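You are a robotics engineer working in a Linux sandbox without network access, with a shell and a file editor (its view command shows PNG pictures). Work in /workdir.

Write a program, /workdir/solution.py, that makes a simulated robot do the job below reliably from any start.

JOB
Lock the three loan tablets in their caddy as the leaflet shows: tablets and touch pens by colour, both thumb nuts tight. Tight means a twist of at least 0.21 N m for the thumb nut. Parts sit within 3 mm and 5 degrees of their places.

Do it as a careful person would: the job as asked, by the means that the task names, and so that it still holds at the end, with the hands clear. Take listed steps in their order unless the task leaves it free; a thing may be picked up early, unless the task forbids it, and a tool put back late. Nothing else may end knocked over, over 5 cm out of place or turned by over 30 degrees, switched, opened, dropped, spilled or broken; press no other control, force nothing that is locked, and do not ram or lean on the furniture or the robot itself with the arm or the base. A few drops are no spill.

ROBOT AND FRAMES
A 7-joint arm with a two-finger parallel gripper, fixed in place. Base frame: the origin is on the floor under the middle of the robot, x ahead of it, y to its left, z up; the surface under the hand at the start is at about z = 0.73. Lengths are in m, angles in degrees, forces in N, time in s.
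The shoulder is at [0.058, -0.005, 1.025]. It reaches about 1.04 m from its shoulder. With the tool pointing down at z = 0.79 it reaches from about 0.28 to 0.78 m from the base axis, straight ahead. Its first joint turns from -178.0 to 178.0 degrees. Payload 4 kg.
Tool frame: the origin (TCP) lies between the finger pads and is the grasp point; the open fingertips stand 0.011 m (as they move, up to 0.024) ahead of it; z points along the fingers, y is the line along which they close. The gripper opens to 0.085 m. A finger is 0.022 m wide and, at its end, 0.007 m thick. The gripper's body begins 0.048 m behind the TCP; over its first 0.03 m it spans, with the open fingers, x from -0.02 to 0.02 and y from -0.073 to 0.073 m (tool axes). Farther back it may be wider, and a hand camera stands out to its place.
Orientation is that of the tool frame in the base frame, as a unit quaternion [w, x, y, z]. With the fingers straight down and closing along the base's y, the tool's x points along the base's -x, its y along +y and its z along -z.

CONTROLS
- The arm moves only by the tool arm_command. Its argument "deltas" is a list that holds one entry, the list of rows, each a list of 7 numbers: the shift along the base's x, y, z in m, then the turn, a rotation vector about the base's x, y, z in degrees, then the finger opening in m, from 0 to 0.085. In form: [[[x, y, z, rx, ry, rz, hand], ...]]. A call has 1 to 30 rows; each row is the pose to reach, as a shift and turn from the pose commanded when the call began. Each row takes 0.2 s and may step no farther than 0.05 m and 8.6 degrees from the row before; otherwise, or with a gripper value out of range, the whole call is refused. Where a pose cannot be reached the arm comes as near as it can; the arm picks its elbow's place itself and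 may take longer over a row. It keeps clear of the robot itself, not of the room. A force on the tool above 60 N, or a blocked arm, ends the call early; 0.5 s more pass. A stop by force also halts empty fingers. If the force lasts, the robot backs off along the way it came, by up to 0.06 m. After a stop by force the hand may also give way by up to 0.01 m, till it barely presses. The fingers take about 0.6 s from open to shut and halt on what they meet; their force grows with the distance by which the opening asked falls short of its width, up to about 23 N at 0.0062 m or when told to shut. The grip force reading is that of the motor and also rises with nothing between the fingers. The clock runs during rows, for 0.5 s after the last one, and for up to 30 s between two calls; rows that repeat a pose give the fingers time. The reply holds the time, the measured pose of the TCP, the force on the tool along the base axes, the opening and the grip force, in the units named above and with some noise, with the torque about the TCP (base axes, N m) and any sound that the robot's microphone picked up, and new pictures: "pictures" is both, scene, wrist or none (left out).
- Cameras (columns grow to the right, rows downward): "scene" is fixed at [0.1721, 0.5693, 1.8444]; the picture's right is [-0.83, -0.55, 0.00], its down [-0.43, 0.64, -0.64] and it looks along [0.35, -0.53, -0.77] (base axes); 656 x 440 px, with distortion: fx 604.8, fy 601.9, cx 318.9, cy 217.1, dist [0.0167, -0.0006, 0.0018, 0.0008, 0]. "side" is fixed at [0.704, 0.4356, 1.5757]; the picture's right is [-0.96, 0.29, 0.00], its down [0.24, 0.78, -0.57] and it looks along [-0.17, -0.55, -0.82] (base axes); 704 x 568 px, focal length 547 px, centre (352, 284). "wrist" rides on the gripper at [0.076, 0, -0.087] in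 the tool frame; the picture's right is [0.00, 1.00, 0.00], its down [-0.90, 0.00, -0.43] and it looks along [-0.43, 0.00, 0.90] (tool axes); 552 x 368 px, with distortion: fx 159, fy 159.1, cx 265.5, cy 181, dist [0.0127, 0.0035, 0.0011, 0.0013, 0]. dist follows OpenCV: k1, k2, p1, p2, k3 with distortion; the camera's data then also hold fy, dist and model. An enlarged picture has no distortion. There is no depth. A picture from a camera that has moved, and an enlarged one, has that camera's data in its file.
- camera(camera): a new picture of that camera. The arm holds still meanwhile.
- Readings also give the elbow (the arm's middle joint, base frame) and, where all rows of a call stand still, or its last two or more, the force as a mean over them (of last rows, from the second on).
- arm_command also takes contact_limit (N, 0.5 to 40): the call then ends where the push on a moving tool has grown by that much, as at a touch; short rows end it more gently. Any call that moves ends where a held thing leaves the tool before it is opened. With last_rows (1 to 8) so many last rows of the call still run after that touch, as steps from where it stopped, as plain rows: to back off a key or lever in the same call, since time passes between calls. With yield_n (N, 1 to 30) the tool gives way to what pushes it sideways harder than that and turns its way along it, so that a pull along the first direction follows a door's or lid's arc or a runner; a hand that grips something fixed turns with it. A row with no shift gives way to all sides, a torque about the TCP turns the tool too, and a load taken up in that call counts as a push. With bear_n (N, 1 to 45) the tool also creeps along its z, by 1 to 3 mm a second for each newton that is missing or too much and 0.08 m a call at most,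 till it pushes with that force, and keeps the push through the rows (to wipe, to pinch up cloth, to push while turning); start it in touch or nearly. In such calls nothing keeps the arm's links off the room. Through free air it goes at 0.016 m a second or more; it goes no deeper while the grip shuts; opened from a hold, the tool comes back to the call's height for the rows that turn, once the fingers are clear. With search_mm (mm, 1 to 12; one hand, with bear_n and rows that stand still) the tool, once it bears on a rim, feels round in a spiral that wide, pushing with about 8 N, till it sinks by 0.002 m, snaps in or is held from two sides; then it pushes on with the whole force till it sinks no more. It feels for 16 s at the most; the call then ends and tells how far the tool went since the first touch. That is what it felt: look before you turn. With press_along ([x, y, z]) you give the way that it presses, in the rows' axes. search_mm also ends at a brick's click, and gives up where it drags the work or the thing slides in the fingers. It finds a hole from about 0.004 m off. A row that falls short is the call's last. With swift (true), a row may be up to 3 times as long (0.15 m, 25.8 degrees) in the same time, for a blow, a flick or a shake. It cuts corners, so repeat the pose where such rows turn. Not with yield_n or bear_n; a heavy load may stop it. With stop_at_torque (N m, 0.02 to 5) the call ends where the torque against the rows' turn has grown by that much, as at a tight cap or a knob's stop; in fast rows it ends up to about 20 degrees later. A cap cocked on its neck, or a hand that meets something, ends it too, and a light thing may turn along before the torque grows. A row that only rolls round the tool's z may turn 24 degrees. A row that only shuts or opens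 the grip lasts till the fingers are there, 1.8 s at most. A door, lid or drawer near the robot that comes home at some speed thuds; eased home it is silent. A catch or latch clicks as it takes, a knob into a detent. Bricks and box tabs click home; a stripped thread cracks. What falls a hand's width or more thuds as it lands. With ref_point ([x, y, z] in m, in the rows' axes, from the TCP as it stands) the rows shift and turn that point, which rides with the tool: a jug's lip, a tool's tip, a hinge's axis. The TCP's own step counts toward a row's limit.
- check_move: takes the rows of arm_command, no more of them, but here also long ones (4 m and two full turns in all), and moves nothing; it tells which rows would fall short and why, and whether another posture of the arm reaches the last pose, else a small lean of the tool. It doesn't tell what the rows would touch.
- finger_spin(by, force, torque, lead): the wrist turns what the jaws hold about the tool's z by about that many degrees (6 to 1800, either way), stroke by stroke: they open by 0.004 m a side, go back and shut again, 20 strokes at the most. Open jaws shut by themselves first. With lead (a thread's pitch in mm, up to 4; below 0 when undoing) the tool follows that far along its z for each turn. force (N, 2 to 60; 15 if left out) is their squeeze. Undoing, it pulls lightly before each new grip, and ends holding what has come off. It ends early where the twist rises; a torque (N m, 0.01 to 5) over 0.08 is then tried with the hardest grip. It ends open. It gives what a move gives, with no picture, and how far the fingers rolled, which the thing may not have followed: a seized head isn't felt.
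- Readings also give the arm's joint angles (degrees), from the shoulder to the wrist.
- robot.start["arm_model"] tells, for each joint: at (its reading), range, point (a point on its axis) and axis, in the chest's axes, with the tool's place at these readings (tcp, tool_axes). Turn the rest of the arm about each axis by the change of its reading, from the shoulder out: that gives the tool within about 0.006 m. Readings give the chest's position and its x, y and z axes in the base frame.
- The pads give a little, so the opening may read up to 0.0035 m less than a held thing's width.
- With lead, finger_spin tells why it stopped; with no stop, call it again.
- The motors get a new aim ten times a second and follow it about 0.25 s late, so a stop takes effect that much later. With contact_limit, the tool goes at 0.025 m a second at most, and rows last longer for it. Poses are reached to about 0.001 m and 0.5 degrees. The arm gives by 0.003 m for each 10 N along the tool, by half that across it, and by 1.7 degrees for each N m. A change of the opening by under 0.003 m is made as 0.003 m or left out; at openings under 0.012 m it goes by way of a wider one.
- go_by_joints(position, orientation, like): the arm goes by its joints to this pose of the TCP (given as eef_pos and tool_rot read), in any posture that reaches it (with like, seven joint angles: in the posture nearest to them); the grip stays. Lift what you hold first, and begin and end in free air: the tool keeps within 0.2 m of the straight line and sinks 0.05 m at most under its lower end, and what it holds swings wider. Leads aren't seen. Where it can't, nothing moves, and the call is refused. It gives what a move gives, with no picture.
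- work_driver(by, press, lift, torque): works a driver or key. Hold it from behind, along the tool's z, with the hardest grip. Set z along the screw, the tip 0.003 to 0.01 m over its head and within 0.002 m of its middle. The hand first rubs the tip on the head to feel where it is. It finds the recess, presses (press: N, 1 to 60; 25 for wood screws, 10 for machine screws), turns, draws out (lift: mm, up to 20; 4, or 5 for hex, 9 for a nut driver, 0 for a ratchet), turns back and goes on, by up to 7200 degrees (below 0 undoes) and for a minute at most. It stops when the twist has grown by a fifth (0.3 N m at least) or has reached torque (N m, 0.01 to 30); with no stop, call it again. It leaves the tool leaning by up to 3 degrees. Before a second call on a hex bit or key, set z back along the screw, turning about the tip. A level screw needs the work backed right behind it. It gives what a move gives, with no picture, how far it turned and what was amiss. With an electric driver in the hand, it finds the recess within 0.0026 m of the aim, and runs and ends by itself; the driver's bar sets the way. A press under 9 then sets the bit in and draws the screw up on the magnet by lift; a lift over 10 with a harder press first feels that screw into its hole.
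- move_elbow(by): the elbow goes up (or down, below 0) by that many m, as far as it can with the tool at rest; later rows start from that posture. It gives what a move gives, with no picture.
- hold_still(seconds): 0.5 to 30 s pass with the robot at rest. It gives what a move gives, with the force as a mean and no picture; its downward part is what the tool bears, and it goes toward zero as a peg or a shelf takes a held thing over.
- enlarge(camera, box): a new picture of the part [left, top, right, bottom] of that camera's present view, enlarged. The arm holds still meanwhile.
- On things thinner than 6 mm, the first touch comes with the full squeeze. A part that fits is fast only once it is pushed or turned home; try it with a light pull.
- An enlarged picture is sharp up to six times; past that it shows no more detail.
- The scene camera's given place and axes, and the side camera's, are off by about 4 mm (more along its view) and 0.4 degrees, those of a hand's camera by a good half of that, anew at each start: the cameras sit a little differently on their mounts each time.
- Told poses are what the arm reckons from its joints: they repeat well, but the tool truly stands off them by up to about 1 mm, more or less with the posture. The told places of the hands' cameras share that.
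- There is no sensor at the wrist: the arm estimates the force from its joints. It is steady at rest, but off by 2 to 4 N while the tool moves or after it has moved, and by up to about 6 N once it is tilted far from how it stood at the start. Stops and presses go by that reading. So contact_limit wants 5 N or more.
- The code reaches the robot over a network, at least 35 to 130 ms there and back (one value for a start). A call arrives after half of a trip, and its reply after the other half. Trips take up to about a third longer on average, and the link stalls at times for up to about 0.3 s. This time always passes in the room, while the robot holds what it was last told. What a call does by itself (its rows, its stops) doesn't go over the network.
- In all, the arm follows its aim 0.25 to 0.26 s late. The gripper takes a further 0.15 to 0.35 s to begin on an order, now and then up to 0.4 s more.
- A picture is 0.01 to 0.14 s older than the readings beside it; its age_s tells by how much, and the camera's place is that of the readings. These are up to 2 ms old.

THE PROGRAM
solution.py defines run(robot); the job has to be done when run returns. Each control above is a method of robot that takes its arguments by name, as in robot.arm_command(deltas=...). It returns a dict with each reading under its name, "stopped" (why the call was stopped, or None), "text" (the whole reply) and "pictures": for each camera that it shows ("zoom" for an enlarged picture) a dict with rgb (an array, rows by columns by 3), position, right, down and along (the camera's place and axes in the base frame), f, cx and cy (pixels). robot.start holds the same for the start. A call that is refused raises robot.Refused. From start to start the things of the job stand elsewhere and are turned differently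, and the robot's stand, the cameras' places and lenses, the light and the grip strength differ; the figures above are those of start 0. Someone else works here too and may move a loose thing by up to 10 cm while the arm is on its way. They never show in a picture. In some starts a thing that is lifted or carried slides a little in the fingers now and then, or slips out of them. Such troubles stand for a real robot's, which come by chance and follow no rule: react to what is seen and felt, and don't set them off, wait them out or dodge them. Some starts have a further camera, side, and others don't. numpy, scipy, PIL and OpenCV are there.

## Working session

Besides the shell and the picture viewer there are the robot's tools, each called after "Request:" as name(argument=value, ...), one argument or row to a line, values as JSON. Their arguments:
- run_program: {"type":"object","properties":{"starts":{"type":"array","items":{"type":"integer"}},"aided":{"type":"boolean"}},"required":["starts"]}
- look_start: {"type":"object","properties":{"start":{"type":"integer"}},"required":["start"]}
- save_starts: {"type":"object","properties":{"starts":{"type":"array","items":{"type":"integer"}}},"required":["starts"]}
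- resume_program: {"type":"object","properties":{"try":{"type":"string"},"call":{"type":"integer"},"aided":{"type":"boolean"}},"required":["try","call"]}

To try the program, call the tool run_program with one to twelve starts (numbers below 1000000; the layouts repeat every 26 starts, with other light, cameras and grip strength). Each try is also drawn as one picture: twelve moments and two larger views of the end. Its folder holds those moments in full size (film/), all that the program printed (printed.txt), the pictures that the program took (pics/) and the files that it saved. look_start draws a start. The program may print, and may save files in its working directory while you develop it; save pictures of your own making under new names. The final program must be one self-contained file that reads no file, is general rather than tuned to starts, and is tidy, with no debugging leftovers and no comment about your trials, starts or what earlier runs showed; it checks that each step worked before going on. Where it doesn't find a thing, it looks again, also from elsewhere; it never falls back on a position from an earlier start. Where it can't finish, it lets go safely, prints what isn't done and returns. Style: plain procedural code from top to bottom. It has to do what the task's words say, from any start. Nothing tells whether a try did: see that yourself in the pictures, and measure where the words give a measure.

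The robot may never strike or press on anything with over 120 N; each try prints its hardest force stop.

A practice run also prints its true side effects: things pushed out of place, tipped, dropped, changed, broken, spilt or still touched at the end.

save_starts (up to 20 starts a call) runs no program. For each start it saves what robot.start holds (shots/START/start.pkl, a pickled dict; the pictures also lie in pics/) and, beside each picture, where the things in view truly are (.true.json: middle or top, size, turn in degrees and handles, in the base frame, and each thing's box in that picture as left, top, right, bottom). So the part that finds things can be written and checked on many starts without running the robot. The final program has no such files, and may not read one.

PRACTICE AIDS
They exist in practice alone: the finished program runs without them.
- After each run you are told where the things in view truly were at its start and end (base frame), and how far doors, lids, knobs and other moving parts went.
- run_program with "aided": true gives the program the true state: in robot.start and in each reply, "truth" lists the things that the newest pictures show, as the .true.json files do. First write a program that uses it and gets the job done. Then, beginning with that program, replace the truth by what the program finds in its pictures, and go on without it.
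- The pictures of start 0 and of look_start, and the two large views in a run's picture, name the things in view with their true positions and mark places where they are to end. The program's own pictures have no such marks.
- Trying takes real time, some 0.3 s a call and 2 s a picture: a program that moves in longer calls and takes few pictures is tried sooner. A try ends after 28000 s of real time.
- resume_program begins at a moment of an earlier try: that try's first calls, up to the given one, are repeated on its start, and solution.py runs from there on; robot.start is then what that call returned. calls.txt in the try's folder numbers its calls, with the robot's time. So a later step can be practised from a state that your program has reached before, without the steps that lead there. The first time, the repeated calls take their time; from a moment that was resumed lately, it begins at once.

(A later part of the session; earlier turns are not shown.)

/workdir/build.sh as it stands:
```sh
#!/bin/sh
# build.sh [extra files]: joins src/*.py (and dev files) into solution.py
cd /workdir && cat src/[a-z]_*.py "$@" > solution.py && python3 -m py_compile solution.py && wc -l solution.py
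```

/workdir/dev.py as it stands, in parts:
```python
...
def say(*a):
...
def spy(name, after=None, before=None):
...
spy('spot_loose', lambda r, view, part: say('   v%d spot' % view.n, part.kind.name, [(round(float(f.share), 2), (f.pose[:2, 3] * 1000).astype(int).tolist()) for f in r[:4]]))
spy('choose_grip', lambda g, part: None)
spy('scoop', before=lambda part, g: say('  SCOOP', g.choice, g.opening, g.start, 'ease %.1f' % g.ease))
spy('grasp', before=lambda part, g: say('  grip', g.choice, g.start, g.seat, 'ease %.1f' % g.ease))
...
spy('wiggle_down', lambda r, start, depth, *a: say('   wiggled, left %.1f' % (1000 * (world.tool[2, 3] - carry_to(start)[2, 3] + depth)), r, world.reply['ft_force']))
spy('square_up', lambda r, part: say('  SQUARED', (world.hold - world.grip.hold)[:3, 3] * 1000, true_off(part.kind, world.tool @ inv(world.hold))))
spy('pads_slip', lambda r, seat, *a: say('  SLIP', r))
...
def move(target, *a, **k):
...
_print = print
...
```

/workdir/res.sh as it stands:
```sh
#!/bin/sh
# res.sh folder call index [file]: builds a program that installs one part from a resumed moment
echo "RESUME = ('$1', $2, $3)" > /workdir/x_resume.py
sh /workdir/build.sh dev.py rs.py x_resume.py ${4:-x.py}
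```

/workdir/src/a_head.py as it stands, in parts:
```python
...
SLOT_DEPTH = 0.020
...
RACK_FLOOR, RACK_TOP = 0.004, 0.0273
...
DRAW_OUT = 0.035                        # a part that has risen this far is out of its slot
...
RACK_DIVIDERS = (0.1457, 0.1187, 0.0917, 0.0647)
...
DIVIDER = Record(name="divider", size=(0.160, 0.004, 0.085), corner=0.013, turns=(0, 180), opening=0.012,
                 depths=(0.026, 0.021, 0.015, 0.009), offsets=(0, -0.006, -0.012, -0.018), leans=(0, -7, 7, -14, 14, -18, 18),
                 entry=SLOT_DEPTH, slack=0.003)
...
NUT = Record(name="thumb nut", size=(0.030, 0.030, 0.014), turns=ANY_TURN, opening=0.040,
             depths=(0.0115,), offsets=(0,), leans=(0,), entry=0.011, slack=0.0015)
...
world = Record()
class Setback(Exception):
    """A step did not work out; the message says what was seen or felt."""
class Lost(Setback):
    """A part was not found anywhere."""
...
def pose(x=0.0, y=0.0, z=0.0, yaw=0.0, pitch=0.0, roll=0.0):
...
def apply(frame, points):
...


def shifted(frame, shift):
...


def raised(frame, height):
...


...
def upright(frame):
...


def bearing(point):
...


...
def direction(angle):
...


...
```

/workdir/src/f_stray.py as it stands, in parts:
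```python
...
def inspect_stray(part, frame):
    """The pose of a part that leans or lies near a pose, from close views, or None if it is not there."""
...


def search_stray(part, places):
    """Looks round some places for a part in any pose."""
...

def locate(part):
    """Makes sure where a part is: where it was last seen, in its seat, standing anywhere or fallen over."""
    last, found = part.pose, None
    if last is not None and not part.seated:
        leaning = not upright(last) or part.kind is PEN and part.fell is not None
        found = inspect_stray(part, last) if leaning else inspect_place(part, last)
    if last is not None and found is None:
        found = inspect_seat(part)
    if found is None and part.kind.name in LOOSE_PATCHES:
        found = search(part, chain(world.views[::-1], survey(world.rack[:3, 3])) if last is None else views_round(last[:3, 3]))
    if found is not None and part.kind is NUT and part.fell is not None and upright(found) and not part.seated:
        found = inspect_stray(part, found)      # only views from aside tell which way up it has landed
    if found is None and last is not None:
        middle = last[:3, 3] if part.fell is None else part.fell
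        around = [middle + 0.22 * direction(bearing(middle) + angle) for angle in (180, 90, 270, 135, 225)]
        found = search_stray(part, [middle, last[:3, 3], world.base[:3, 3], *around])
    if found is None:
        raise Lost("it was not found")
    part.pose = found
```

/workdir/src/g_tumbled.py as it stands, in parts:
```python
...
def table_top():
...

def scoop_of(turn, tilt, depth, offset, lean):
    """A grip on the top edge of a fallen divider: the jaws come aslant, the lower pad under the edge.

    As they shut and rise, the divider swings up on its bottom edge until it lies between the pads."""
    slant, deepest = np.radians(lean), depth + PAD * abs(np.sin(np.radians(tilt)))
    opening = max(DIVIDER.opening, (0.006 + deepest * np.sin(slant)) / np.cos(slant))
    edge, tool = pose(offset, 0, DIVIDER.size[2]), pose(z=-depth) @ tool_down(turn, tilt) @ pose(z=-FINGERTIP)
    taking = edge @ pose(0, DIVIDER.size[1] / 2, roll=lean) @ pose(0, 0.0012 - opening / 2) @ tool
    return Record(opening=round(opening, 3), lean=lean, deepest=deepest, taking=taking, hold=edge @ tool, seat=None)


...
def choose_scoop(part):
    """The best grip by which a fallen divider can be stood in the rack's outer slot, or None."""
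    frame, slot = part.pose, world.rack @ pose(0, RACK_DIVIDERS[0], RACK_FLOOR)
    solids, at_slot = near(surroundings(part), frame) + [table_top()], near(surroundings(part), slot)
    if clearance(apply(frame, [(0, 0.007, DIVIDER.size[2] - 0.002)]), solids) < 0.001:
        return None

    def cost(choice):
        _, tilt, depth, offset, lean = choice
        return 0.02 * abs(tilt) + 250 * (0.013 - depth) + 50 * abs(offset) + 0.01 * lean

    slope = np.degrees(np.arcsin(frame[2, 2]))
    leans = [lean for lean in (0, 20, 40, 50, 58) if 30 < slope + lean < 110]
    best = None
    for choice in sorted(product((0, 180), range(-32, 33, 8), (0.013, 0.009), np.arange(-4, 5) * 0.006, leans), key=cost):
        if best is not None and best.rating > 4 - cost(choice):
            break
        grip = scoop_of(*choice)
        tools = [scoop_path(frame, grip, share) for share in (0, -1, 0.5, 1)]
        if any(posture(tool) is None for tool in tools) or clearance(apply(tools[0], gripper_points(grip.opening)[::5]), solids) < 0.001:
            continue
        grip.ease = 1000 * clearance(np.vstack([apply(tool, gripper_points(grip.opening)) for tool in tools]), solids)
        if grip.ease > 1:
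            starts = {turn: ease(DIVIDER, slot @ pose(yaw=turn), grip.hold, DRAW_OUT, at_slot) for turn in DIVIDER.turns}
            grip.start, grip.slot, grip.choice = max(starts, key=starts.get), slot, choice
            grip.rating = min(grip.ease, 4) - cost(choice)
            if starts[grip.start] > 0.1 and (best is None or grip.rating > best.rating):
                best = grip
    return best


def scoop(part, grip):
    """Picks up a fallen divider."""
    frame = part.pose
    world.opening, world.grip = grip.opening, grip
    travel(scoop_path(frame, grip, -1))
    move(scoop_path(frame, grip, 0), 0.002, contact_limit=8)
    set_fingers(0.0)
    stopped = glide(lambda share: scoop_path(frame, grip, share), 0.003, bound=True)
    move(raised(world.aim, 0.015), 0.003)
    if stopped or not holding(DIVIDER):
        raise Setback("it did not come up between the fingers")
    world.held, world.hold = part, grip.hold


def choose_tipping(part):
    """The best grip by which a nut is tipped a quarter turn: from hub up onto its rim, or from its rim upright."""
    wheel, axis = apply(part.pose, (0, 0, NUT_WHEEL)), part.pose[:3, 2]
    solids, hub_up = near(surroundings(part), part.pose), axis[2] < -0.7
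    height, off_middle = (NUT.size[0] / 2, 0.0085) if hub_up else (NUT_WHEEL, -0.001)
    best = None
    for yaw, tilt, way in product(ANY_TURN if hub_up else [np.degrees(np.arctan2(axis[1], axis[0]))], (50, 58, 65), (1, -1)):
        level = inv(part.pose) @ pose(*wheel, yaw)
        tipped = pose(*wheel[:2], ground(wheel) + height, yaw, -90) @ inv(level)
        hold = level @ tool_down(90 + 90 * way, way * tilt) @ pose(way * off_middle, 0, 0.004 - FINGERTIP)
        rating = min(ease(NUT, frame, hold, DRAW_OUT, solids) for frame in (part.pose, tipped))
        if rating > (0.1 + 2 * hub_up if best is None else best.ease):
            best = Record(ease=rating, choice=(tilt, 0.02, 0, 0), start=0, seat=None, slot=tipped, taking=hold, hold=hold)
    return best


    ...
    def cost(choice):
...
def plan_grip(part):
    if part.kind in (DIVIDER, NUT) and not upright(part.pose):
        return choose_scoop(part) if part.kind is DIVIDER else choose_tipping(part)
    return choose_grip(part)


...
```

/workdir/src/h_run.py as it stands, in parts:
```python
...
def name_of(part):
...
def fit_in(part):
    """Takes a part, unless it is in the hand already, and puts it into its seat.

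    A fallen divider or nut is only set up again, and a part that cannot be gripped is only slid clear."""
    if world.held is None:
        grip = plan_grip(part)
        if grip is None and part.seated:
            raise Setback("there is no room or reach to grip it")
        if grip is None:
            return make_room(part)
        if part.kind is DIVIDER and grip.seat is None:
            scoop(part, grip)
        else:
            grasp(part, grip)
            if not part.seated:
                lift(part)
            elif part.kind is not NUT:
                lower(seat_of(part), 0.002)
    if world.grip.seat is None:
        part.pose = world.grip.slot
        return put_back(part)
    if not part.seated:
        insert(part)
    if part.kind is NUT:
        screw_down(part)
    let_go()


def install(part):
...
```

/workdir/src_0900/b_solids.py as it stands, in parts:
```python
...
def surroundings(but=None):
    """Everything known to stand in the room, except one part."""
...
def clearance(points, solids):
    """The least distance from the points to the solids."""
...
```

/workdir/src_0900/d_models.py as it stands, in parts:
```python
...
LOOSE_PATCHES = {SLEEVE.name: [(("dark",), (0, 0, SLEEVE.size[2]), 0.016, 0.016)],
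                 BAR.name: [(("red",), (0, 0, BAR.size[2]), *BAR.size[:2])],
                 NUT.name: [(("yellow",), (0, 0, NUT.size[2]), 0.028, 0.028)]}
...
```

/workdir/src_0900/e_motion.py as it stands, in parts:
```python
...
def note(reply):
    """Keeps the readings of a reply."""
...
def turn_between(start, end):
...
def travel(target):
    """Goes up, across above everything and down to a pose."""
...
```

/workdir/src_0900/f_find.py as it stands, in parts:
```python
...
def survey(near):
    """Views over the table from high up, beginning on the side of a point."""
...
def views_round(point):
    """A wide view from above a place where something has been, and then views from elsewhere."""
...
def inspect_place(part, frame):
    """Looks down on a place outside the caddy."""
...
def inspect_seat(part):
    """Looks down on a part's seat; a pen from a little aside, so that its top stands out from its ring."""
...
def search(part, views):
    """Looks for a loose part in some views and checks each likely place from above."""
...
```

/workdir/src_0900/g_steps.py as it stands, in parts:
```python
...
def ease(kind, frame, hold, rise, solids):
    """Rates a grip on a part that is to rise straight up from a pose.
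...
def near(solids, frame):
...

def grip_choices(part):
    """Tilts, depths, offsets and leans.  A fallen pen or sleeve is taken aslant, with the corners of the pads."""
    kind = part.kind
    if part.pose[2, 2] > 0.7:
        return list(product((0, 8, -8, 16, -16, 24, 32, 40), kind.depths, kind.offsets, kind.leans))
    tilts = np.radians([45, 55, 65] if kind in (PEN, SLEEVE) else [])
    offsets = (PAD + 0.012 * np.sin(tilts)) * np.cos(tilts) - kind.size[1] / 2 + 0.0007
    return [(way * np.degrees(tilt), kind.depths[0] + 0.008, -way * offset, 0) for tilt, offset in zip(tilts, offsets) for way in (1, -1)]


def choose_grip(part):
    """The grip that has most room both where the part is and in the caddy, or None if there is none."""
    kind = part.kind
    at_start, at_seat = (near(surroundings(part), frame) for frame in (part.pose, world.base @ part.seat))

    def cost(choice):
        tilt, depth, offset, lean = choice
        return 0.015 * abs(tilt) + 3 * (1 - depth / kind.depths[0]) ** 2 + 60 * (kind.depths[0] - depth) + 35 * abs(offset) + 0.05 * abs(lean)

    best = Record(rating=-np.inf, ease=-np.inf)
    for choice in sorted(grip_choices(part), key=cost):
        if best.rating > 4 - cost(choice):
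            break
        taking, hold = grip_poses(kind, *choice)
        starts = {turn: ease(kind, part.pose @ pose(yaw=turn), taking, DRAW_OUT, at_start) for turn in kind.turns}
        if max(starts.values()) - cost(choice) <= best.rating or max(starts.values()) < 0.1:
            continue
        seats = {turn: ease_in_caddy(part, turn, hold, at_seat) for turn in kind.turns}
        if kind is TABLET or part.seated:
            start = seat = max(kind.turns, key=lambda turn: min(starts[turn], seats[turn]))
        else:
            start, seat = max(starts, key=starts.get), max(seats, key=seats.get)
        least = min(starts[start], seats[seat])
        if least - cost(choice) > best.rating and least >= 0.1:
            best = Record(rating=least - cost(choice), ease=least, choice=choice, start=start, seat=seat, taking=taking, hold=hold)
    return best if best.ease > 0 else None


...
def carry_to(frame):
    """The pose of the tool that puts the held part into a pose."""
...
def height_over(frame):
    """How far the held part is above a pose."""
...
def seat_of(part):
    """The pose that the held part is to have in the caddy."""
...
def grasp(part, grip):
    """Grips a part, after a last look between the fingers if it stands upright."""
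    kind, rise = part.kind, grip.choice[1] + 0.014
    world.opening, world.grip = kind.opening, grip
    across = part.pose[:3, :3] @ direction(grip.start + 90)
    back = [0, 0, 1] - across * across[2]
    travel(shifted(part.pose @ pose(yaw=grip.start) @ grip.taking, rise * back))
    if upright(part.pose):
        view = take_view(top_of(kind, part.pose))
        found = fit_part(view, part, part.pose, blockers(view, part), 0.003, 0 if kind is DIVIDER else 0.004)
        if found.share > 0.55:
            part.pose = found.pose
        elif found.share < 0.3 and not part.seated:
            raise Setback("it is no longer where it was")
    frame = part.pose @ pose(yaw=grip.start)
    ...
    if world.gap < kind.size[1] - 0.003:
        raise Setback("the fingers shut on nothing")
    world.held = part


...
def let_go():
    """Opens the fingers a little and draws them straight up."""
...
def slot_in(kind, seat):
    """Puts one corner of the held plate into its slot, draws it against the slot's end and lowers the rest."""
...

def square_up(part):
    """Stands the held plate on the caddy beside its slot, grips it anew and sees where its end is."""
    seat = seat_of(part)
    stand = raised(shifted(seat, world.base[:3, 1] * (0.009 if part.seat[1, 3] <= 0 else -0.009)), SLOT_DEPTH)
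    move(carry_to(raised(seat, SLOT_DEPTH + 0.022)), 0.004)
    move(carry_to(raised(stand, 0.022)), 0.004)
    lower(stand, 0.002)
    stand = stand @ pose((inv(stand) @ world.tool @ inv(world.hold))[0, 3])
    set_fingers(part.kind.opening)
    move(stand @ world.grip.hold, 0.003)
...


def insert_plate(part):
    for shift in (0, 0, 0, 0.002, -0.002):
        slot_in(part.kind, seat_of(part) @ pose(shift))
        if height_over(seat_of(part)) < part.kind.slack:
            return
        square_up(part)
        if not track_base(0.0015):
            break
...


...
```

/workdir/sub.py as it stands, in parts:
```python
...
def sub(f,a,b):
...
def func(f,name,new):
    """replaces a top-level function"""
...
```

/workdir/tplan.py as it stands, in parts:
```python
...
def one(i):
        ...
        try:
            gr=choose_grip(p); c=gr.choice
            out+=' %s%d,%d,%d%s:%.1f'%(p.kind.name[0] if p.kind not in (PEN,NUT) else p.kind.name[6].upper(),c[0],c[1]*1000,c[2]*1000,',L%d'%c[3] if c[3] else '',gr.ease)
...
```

View /workdir/pics/t.png

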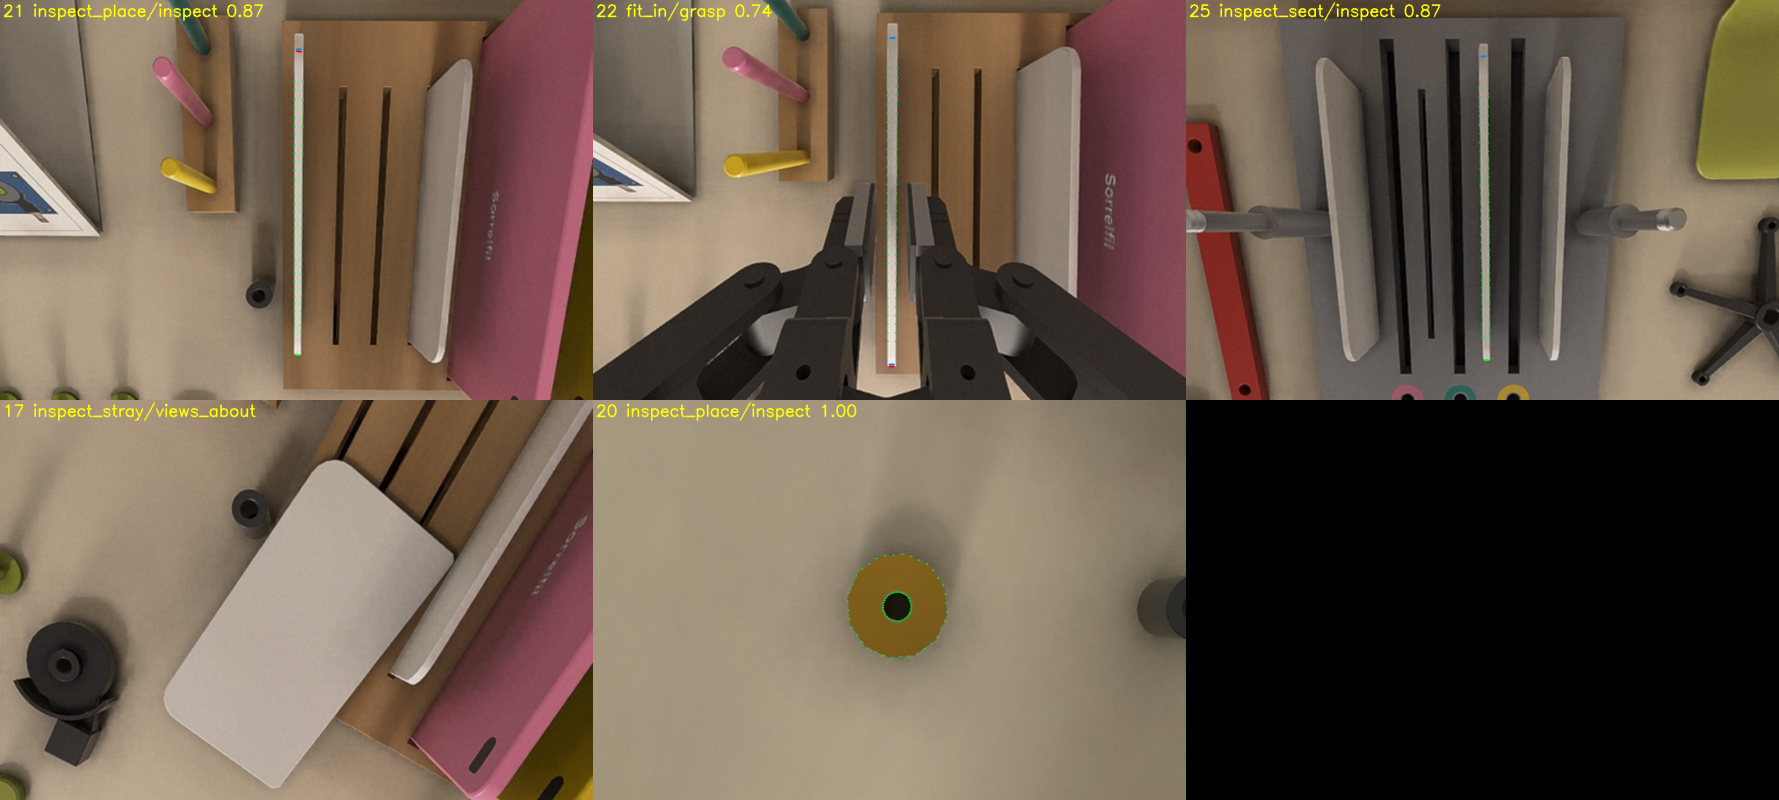

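```bash
cd /workdir && python3 - <<'EOF'
from sub import *
func('f_stray', 'locate', '''def locate(part):
    """Makes sure where a part is: where it was last seen, in its seat, standing anywhere or fallen over."""
    last, found = part.pose, None
    if last is not None and not part.seated:
        found = inspect_place(part, last) if upright(last) else inspect_stray(part, last)
    if last is not None and found is None:
        found = inspect_seat(part)
    if found is None and part.kind.name in LOOSE_PATCHES:
        found = search(part, chain(world.views[::-1], survey(world.rack[:3, 3])) if last is None else views_round(last[:3, 3]))
    if found is not None and part.fell is not None and upright(found):
        closer = inspect_stray(part, found)     # only views from aside tell whether it leans or has turned over
        if closer is not None and not (part.seated and upright(closer)):
            found, part.seated = closer, False
    if found is None and last is not None:
        middle = last[:3, 3] if part.fell is None else part.fell
        around = [middle + 0.22 * direction(bearing(middle) + angle) for angle in (180, 90, 270, 135, 225)]
        found = search_stray(part, [middle, last[:3, 3], world.base[:3, 3], *around])
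    if found is None:
        raise Lost("it was not found")
    part.pose = found
''')
sub('g_steps', '''def grip_choices(part):
    """Tilts, depths, offsets and leans.  A fallen pen or sleeve is taken aslant, with the corners of the pads."""
    kind = part.kind
    if part.pose[2, 2] > 0.7:''', '''def grip_choices(kind, frame):
    """Tilts, depths, offsets and leans.  A fallen pen or sleeve is taken aslant, with the corners of the pads."""
    if frame[2, 2] > 0.7:''')
sub('g_steps', '''def choose_grip(part):
    """The grip that has most room both where the part is and in the caddy, or None if there is none."""
    kind = part.kind
    at_start, at_seat = (near(surroundings(part), frame) for frame in (part.pose, world.base @ part.seat))
''', '''def choose_grip(part, frame):
    """The grip that has most room on the part both in this pose and in the caddy, or None if there is none."""
    kind = part.kind
    at_start, at_seat = (near(surroundings(part), place) for place in (frame, world.base @ part.seat))
''')
sub('g_steps', 'sorted(grip_choices(part), key=cost)', 'sorted(grip_choices(kind, frame), key=cost)')
sub('g_steps', 'ease(kind, part.pose @ pose(yaw=turn), taking, DRAW_OUT, at_start)', 'ease(kind, frame @ pose(yaw=turn), taking, DRAW_OUT, at_start)')
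sub('g_steps', '''        raise Setback("the fingers shut on nothing")
    world.held = part
''', '''        raise Setback("the fingers shut on nothing")
    world.held, part.fell = part, None
''')
sub('g_steps', '''def square_up(part):
    """Stands the held plate on the caddy beside its slot, grips it anew and sees where its end is."""
    seat = seat_of(part)
    stand = raised(shifted(seat, world.base[:3, 1] * (0.009 if part.seat[1, 3] <= 0 else -0.009)), SLOT_DEPTH)
    move(carry_to(raised(seat, SLOT_DEPTH + 0.022)), 0.004)
''', '''def square_up(part, stand):
    """Stands the held plate on a flat place, grips it anew and sees where its end is."""
''')
sub('g_steps', '''        slot_in(part.kind, seat_of(part) @ pose(shift))
        if height_over(seat_of(part)) < part.kind.slack:
            return
        square_up(part)
''', '''        seat = seat_of(part)
        slot_in(part.kind, seat @ pose(shift))
        if height_over(seat) < part.kind.slack:
            return
        move(carry_to(raised(seat, SLOT_DEPTH + 0.022)), 0.004)
        square_up(part, raised(shifted(seat, world.base[:3, 1] * (0.009 if part.seat[1, 3] <= 0 else -0.009)), SLOT_DEPTH))
''')
sub('g_steps', '''                break
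    let_go()
''', '''                break
    part.fell = frame[:3, 3]
    let_go()
''')
sub('g_tumbled', '''hold=edge @ tool, seat=None)''', '''hold=pose(yaw=turn) @ edge @ tool, seat=None)''')
sub('g_tumbled', '''    """The best grip by which a fallen divider can be stood in the rack's outer slot, or None."""
    frame, slot = part.pose, world.rack @ pose(0, RACK_DIVIDERS[0], RACK_FLOOR)
    solids, at_slot = near(surroundings(part), frame) + [table_top()], near(surroundings(part), slot)
    if clearance(apply(frame, [(0, 0.007, DIVIDER.size[2] - 0.002)]), solids) < 0.001:
        return None
''', '''    """The best grip by which a fallen divider can be stood on the rack, with the grip that it gets there, or None."""
    frame, stand = part.pose, world.rack @ pose(0, RACK_DIVIDERS[0] - 0.01, RACK_TOP)
    solids, at_stand = near(surroundings(part), frame) + [table_top()], near(surroundings(part), stand)
    overhangs = clearance(apply(frame, [(0, 0.007, DIVIDER.size[2] - 0.002)]), solids) > 0.001
    next_grip = choose_grip(part, stand) if overhangs else None
    if next_grip is None:
        return None
    stand = stand @ pose(yaw=next_grip.start)
''')
sub('g_tumbled', '''        if grip.ease > 1:
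            starts = {turn: ease(DIVIDER, slot @ pose(yaw=turn), grip.hold, DRAW_OUT, at_slot) for turn in DIVIDER.turns}
            grip.start, grip.slot, grip.choice = max(starts, key=starts.get), slot, choice
            grip.rating = min(grip.ease, 4) - cost(choice)
            if starts[grip.start] > 0.1 and (best is None or grip.rating > best.rating):
                best = grip
''', '''        grip.rating, grip.stand, grip.next, grip.choice = min(grip.ease, 4) - cost(choice), stand, next_grip, choice
        if grip.ease > 1 and (best is None or grip.rating > best.rating) and ease(DIVIDER, stand, grip.hold, DRAW_OUT, at_stand) > 0.1:
            best = grip
''')
sub('g_tumbled', '''    """Picks up a fallen divider."""
    frame = part.pose
    world.opening, world.grip = grip.opening, grip
''', '''    """Picks up a fallen divider and changes to the usual grip, as if it had come from the rack's outer slot."""
    frame, world.opening = part.pose, grip.opening
''')
sub('g_tumbled', '''    world.held, world.hold = part, grip.hold
''', '''    world.held, world.hold, world.grip = part, grip.hold, grip.next
    part.pose, part.fell = world.rack @ pose(0, RACK_DIVIDERS[0], RACK_FLOOR), None
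    travel(carry_to(raised(grip.stand, 0.022)))
    square_up(part, grip.stand)
''')
sub('g_tumbled', '''    if part.kind in (DIVIDER, NUT) and not upright(part.pose):
        return choose_scoop(part) if part.kind is DIVIDER else choose_tipping(part)
    return choose_grip(part)
''', '''    grip = choose_grip(part, part.pose)
    if grip is None and part.kind in (DIVIDER, NUT) and not upright(part.pose):
        return choose_scoop(part) if part.kind is DIVIDER else choose_tipping(part)
    return grip
''')
sub('g_tumbled', 'seat=None, slot=tipped,', 'seat=None, stand=tipped,')
sub('h', 'part.pose = world.grip.slot', 'part.pose = world.grip.stand')
sub('h', '''    A fallen divider or nut is only set up again, and a part that cannot be gripped is only slid clear."""''',
 '''    A nut that has turned over is only tipped, and a part that cannot be gripped is only slid clear."""''')
sub('dev.py', "spy('choose_grip', lambda g, part: None)\n", "")
sub('dev.py', "say('  SCOOP', g.choice, g.opening, g.start, 'ease %.1f' % g.ease)", "say('  SCOOP', g.choice, g.opening, g.next.choice, g.next.start, 'ease %.1f' % g.ease)")
sub('dev.py', "spy('square_up', lambda r, part:", "spy('square_up', lambda r, part, stand:")
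EOF
sed -i 's/g.slot/g.stand/g' tnut.py; sed -i 's/gr=choose_grip(p); c=gr.choice/gr=choose_grip(p,p.pose); c=gr.choice/; s/except Setback as e: out+=. FAIL(/except AttributeError as e: out+=\x27 FAIL(/' tplan.py; sh res.sh 038_start9 81 2
```

```text
1969 solution.py
```

Request:
resume_program(
  try="038_start9",
  call=81,
  aided=true,
)

```text
start 9: the program ran to its end; ended at 415 s after 84 calls; force stops 0; side effects: none; picture: runs/054_start9/film.png
truly, at the start (base frame, m): caddy base middle [0.649, -0.155, 0.815], turned -92.0 degrees; loan tablet middle [0.655, 0.133, 0.803], turned -90.0 degrees; loan tablet middle [0.655, 0.165, 0.803], turned -90.0 degrees; loan tablet middle [0.655, 0.198, 0.803], turned -90.0 degrees; divider middle [0.655, 0.23, 0.776], turned -90.0 degrees; divider middle [0.655, 0.257, 0.776], turned -90.0 degrees; divider middle [0.655, 0.284, 0.776], turned -90.0 degrees; divider middle [0.655, 0.311, 0.776], turned -90.0 degrees; touch pen middle [0.68, 0.37, 0.789], turned -90.0 degrees; touch pen middle [0.72, 0.37, 0.789], turned -90.0 degrees; touch pen middle [0.76, 0.37, 0.789], turned -90.0 degrees; lock bar middle [0.632, 0.019, 0.736], turned 0.0 degrees; spacer sleeve middle [0.609, 0.338, 0.748], turned 140.0 degrees; spacer sleeve middle [0.457, 0.168, 0.748], turned -69.0 degrees; thumb nut middle [0.465, -0.013, 0.737], turned 20.0 degrees; thumb nut middle [0.516, 0.071, 0.737], turned -84.0 degrees
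truly, at the end (base frame, m): caddy base middle [0.649, -0.155, 0.815], turned -92.0 degrees; loan tablet middle [0.655, 0.133, 0.803], turned -90.0 degrees; loan tablet middle [0.655, 0.165, 0.803], turned -90.0 degrees; loan tablet middle [0.655, 0.198, 0.803], turned -90.0 degrees; divider middle [0.655, 0.23, 0.777], turned -90.0 degrees; divider middle [0.662, -0.176, 0.778], turned -92.0 degrees; divider middle [0.665, -0.096, 0.778], turned -92.0 degrees; divider middle [0.661, -0.216, 0.778], turned -92.0 degrees; touch pen middle [0.68, 0.37, 0.789], turned -90.0 degrees; touch pen middle [0.72, 0.37, 0.789], turned -90.0 degrees; touch pen middle [0.76, 0.37, 0.789], turned -90.0 degrees; lock bar middle [0.632, 0.019, 0.736], turned 0.0 degrees; spacer sleeve middle [0.609, 0.338, 0.748], turned 140.0 degrees; spacer sleeve middle [0.457, 0.168, 0.748], turned -69.0 degrees; thumb nut middle [0.465, -0.013, 0.737], turned 20.0 degrees; thumb nut middle [0.516, 0.071, 0.737], turned -84.0 degrees
installed 84
```

```bash
cd /workdir; grep -v " 0\.[0-4][0-9] TRUE\| spot \|sleeve\|nut\|bar" runs/054_start9/dev.txt | cut -c1-200 | head -70
```

```text
   0.0 INSTALL divider None [  0. -20.] call 1
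 206.6    v1 base [-0.2 -0.1  0.   0. ] 0.98
 206.6    v2 divider [ 0.   2.9  0.  -0. ] 0.50 TRUE [ -0.2 -36.1  -0.4] tilt 0
 248.5    v7 stray divider [-43.9 112.7  29.5] axis [-3.4 57.2 -0.1] 0.86 0.80 TRUE [ 0.4 -0.6  0.3] tilt 90
 284.3   PRESS (array([28.6, 97. , 57. ]), -37, np.float64(29.0)) to [-84.7 125.3  29.5] -15
 306.4   SLID TO [-82.2 125.2  30. ] cpu 0.7
 322.5    v18 stray divider [-88.  118.9  29.8] axis [ 6.8 56.9 -1.1] 0.85 0.81 TRUE [-0.5 -0.3  0.1] tilt 90
 322.5   SCOOP (0, 16, 0.009, np.float64(-0.024), 58) 0.031 (24, 0.026, 0, 0) 0 ease 4.5
 353.5       SLID #59 divider ['travel', 'move', 'move'] z 1004 TRUE [0.9 0.1 1.9] tilt 33 [-0.9, 1.0, -1.3] 0.0039
 356.1       SLID #60 divider ['travel', 'move', 'move'] z 1020 TRUE [-1.7 -0.2 -2.7] tilt 1 [-1.2, 2.1, -2.8] 0.0039
 365.1       SLID #63 divider ['scoop', 'square_up', 'lower'] z 858 TRUE [-0.7  0.1 -2. ] tilt 0 [-2.1, 0.2, 1.5] 0.0039
 365.1    lowered, left 2.9 [1.8 1.2] F [-2.1, 0.2, 1.5] call 63
 367.1       SLID #64 divider ['scoop', 'square_up', 'set_fingers'] z 858 TRUE [-0.6 -1.8 -1.9] tilt 3 [-2.0, -0.2, -1.1] 0.012
 371.4       SLID #65 divider ['square_up', 'move', 'move'] z 839 TRUE [-31.4  -1.8  16.2] tilt 3 [0.1, 0.0, 0.8] 0.012
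 374.1       SLID #67 divider ['square_up', 'close_on', 'set_fingers'] z 841 TRUE [-1.2  0.4  0.2] tilt 0 [0.6, 0.7, -1.3] 0.0039
 376.5   SQUARED [-0.  -0.  -0.8] TRUE [-0.7  0.4  1. ] tilt 0
 388.8    v23 base [ 0.2  0.   1.1 -0. ] 0.91
 388.8    held TRUE [-0.2  0.3  0.4] tilt 0 q [-12.0, 39.8, 13.0, 92.4, -33.1, 29.6, 45.0]
 393.5    lowered, left -0.2 [ 0.6 -0.3] F [0.7, 1.5, 0.4] call 75
 400.1    wiggled, left 0.0 True [-0.1, 3.5, -0.4]
 407.1    lowered, left -0.1 [0.1 0.4] F [0.6, 0.3, 0.1] call 78
 407.1   slot_in None left -0.1
 407.1    before release TRUE [-0.7 -0.2  0.6] tilt 0
 412.7    after release TRUE [-0.7 -0.2 -0.4] tilt 0
 414.5    v24 base [-0.2 -0.2 -0.1  0. ] 0.98
 414.5    v25 divider [ 0.   0.1  0.  -0. ] 1.00 TRUE [-0.5 -0.2 -0.4] tilt 0
 414.5 PRINT installed 84
 414.5 END
```

```bash
cd /workdir && for f in $(grep -l "left the tool" runs/*/dev.txt); do echo $f $(grep -B30 -m1 "held thing left the tool" $f | grep "taken\|left the tool" | tail -2 | cut -c1-42 | tr '\n' ' '); done; sed -n 1,14p runs/029_start18/calls.txt; sed -n 52,60p runs/029_start18/calls.txt
```

```text
runs/022_start3/dev.txt 195.0 taken gap 0.0032 hold [-0.1 0. 196.6 #83 arm_command ['ft_force: [0.8
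runs/029_start18/dev.txt 156.4 taken gap 0.0048 hold [-0.2 0. 162.2 #58 arm_command ['stopped in row
runs/029_start20/dev.txt 996.6 taken gap 0.0241 hold [0.1 0. 0. 998.6 #409 arm_command ['stopped in ro
runs/029_start7/dev.txt 1466.0 taken gap 0.03 hold [ 0.2 0. -0 1529.2 #603 arm_command ['stopped in ro
runs/033_start30/dev.txt 259.8 taken gap 0.0091 hold [0.6 0. 1. 265.1 #103 arm_command ['stopped in ro
runs/033_start42/dev.txt 810.0 taken gap 0.0168 hold [-0.1 0. 818.8 #334 arm_command ['heard: thud',
runs/033_start45/dev.txt 985.8 taken gap 0.024 hold [-0.3 0. - 988.7 #400 arm_command ['stopped in ro
runs/035_start22/dev.txt 407.1 taken gap 0.0124 hold [0.5 0. 1. 446.1 #202 arm_command ['stopped in ro
runs/035_start3/dev.txt 377.7 taken gap 0.0075 hold [0.1 0. 0. 380.6 #162 arm_command ['stopped in ro
runs/038_start0/dev.txt 275.2 taken gap 0.0092 hold [-0.3 0. 280.8 #114 arm_command ['stopped in ro
runs/039_start73/dev.txt 519.2 taken gap 0.009 hold [ 0.2 0. - 530.5 #212 arm_command ['heard: thud',
runs/039_start77/dev.txt 199.8 taken gap 0.0047 hold [ 0.1 0. 202.5 #76 arm_command ['stopped in row
runs/051_start9/dev.txt 354.4 taken gap 0.0296 hold [0.3 0. 0. 360.1 #11 arm_command ['stopped in row
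1 0.1 s camera
2 1.3 s arm_command
3 7.2 s go_by_joints
4 11.4 s arm_command
5 15.6 s arm_command
6 15.7 s enlarge
7 22.6 s arm_command
8 22.6 s enlarge
9 34.2 s arm_command
10 34.3 s enlarge
11 37.0 s arm_command
12 37.0 s enlarge
13 42.4 s arm_command
14 42.5 s enlarge
52 149.3 s arm_command
53 149.3 s enlarge
54 151.2 s arm_command
55 154.8 s arm_command
56 156.4 s arm_command
57 159.8 s arm_command
58 162.2 s arm_command
59 163.4 s arm_command
60 165.0 s arm_command
```

```bash
cd /workdir && grep -n -B4 -A6 "left the tool" runs/039_start77/dev.txt | cut -c1-190 | head -60; grep -B8 -A4 -m1 "left the tool" runs/035_start22/dev.txt | cut -c1-190
```

```text
38- 187.7    v18 divider [ 0.1  0.   0.  -0. ] 1.00 
39- 187.7   grip (24, 0.026, 0, -7) 0 0 ease 3.9 cpu 0.3
40- 192.7    v19 divider [ 0.   0.2  0.  -0. ] 0.76 
41- 199.8   taken gap 0.0047 hold [ 0.1  0.  -0.1] F 38.0 call 75
42: 202.5    #76 arm_command ['stopped in row 12: the held thing left the tool; the commanded pose is now the measured one']
43: 202.5 PRINT divider: it did not come up flat between the fingers (stopped in row 12: the held thing left the tool; the commanded pose is now the measured one)
44- 219.7    v20 divider [-0.8 -0.4  0.   0. ] 1.00 
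45- 219.7   grip (24, 0.026, 0, -7) 0 0 ease 3.9 cpu 0.3
46- 224.7    v21 divider [0.  0.2 0.  0. ] 0.72 
47- 231.9   taken gap 0.0047 hold [-0.1  0.  -0. ] F 38.3 call 90
48- 248.0    v22 base [ 0.3  0.3  0.9 -0. ] 0.92
49- 248.0    held  q [-27.4, 40.7, -5.7, 89.8, -12.3, 28.0, 33.6]
--
61- 286.9    v26 divider [-0.   0.5  0.   0. ] 0.73 
62- 293.6   taken gap 0.008 hold [ 0.   0.  -0.1] F 40.8 call 114
63- 309.2    v27 base [ 0.2  0.1  1.  -0. ] 0.76
64- 309.2    held  q [-16.7, 43.7, 1.1, 76.5, -3.9, 51.9, 19.7]
65: 310.3    #120 arm_command ['stopped in row 1: the held thing left the tool; the commanded pose is now the measured one']
66: 310.3    MOVE FAILED the arm was stopped on its way (stopped in row 1: the held thing left the tool; the commanded pose is now the measured one) off [ 1.  -0.3  0.4] [-0.1  1.1  0. ] q [
67: 310.3 PRINT divider: the arm was stopped on its way (stopped in row 1: the held thing left the tool; the commanded pose is now the measured one)
68- 328.8    v28 divider [1.4 3.7 0.  0.1] 0.69 
69- 328.8    v28 divider [-2.  -3.2  0.   0.1] 0.64 
70- 328.8    v28 divider [ 1.   3.1  0.  -0. ] 0.57 
71- 334.0    v29 base [-0.6 -0.3 -0.1  0. ] 0.70
72- 334.0    v30 divider [-2.6  1.3  0.  -0.3] 0.10 
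73- 334.0    v30 divider [-0.  -0.2  0.  -0.3] 0.33 
 431.3    v38 divider [-0.  -7.3  0.   0.3] 0.56 TRUE [-8.3 -0.5 12.3] tilt 10
 431.3    v38 divider [ 0.7 -5.3  0.   0.3] 0.67 TRUE [-4.1 -0.5 12.3] tilt 10
 431.3    v38 divider [ 2.7 -0.3  0.   0.3] 0.67 TRUE [-4.1 -0.5 12.3] tilt 10
 431.3    v38 divider [0.7 4.6 0.  0.3] 0.67 TRUE [-4.  -0.5 12.3] tilt 10
 431.3    v38 divider [ 0.  -4.3  0.   0.7] 0.19 TRUE [-8.2 10.5 12.3] tilt 10
 431.3    v38 divider [1.4 4.6 0.  0.3] 0.58 TRUE [-14.7  -0.5  12.3] tilt 10
 431.3   grip (8, 0.026, 0, -18) 0 0 ease 3.1 cpu 0.7
 437.6    v39 divider [-0.  -0.6  0.  -0.3] 0.34 TRUE [-4.   0.1 12.3] tilt 10
 446.1    #202 arm_command ['stopped in row 3: the held thing left the tool; the commanded pose is now the measured one']
 446.1 PRINT divider: the arm was stopped on its way (stopped in row 3: the held thing left the tool; the commanded pose is now the measured one)
 447.6    #203 arm_command ['mean force: [-0.59, -2.4, -1.52]', 'stopped in row 3: the held thing left the tool; the commanded pose is now the measured one']
 461.7    v40 divider [-0.1  0.5  0.  -0.3] 0.63 TRUE [-4.  -1.  12.3] tilt 10
 461.7    v40 divider [ 0.   0.5  0.  -0.3] 0.51 TRUE [-11.1  -1.   12.3] tilt 10
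```

```bash
cd /workdir && cat > xfall.py <<'EOF'


# ---- practice only: opens the fingers during a carry
PLAN = {'divider': (0.5, 2.5, 7), 'tablet': (0, 0, 0), 'touch pen': (0.6, 2.5, 16), 'sleeve': (0.5, 2.5, 16), 'lock bar': (0.8, 2.5, 16), 'thumb nut': (0.6, 2.5, 16)}
FALL = Record(when=None, done=set(), rng=None)
def _arm(r, part, g):
    if FALL.rng is None: FALL.rng = np.random.default_rng(int(np.sum(world.robot.start['pictures']['wrist']['rgb'][::7, ::7].astype(int))))
    chance, a, b = PLAN[part.kind.name]
    FALL.when = None
    if id(part) not in FALL.done and not part.seated and FALL.rng.random() < chance: FALL.when = world.clock + FALL.rng.uniform(a, b); FALL.t0 = world.clock
    FALL.done.add(id(part))
spy('grasp', _arm)
_send = send
def send(poses, bound=False, **options):
    part = world.held
    if part is None or part.seated or FALL.when is None or world.clock + 0.2 * len(poses) < FALL.when or options: return _send(poses, bound, **options)
    k = max(0, int((FALL.when - world.clock) / 0.2)); FALL.when = None
    poses = list(poses)[:k + 4]
    rows = [[*(f - world.aim)[:3, 3], *turn_between(world.aim, f), part.kind.size[1] + 0.004 if i >= min(k, len(poses) - 2) else 0.0] for i, f in enumerate(poses)]
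    note(world.robot.arm_command(deltas=[np.array(rows).tolist()])); world.aim = world.tool
    _send([world.aim] * 5)
    _print('FALL', name_of(part), 'idx', [p is part for p in world.parts].index(True), 'call', world.robot.n, 't %.1f' % (world.clock - FALL.t0))
    say('FALL', name_of(part), 'call', world.robot.n, apply(inv(world.rack), world.tool[:3, 3]) * 1000)
    return 'the held thing left the tool'
EOF
sh build.sh dev.py xfall.py; cat ev.sh
```

```text
1975 solution.py
#!/bin/sh
# big events of a run: sh ev.sh 033
for d in runs/$1_start*; do echo "== ${d##*start} $(grep -m1 'taken gap' $d/dev.txt | sed 's/.*F /F /')"; python3 - $d <<'PY'
import re,sys
for l in open(sys.argv[1]+'/dev.txt'):
    if 'PRINT' in l or 'SOUND' in l or 'PUT' in l: print(l.strip()[:130])
    elif 'SLID' in l and 'square_up' not in l:
        m=re.search(r'TRUE \[([^\]]*)\]',l)
        if m and max(abs(float(x)) for x in m.group(1).split())>8: print(l.strip()[:170])
PY
done
```

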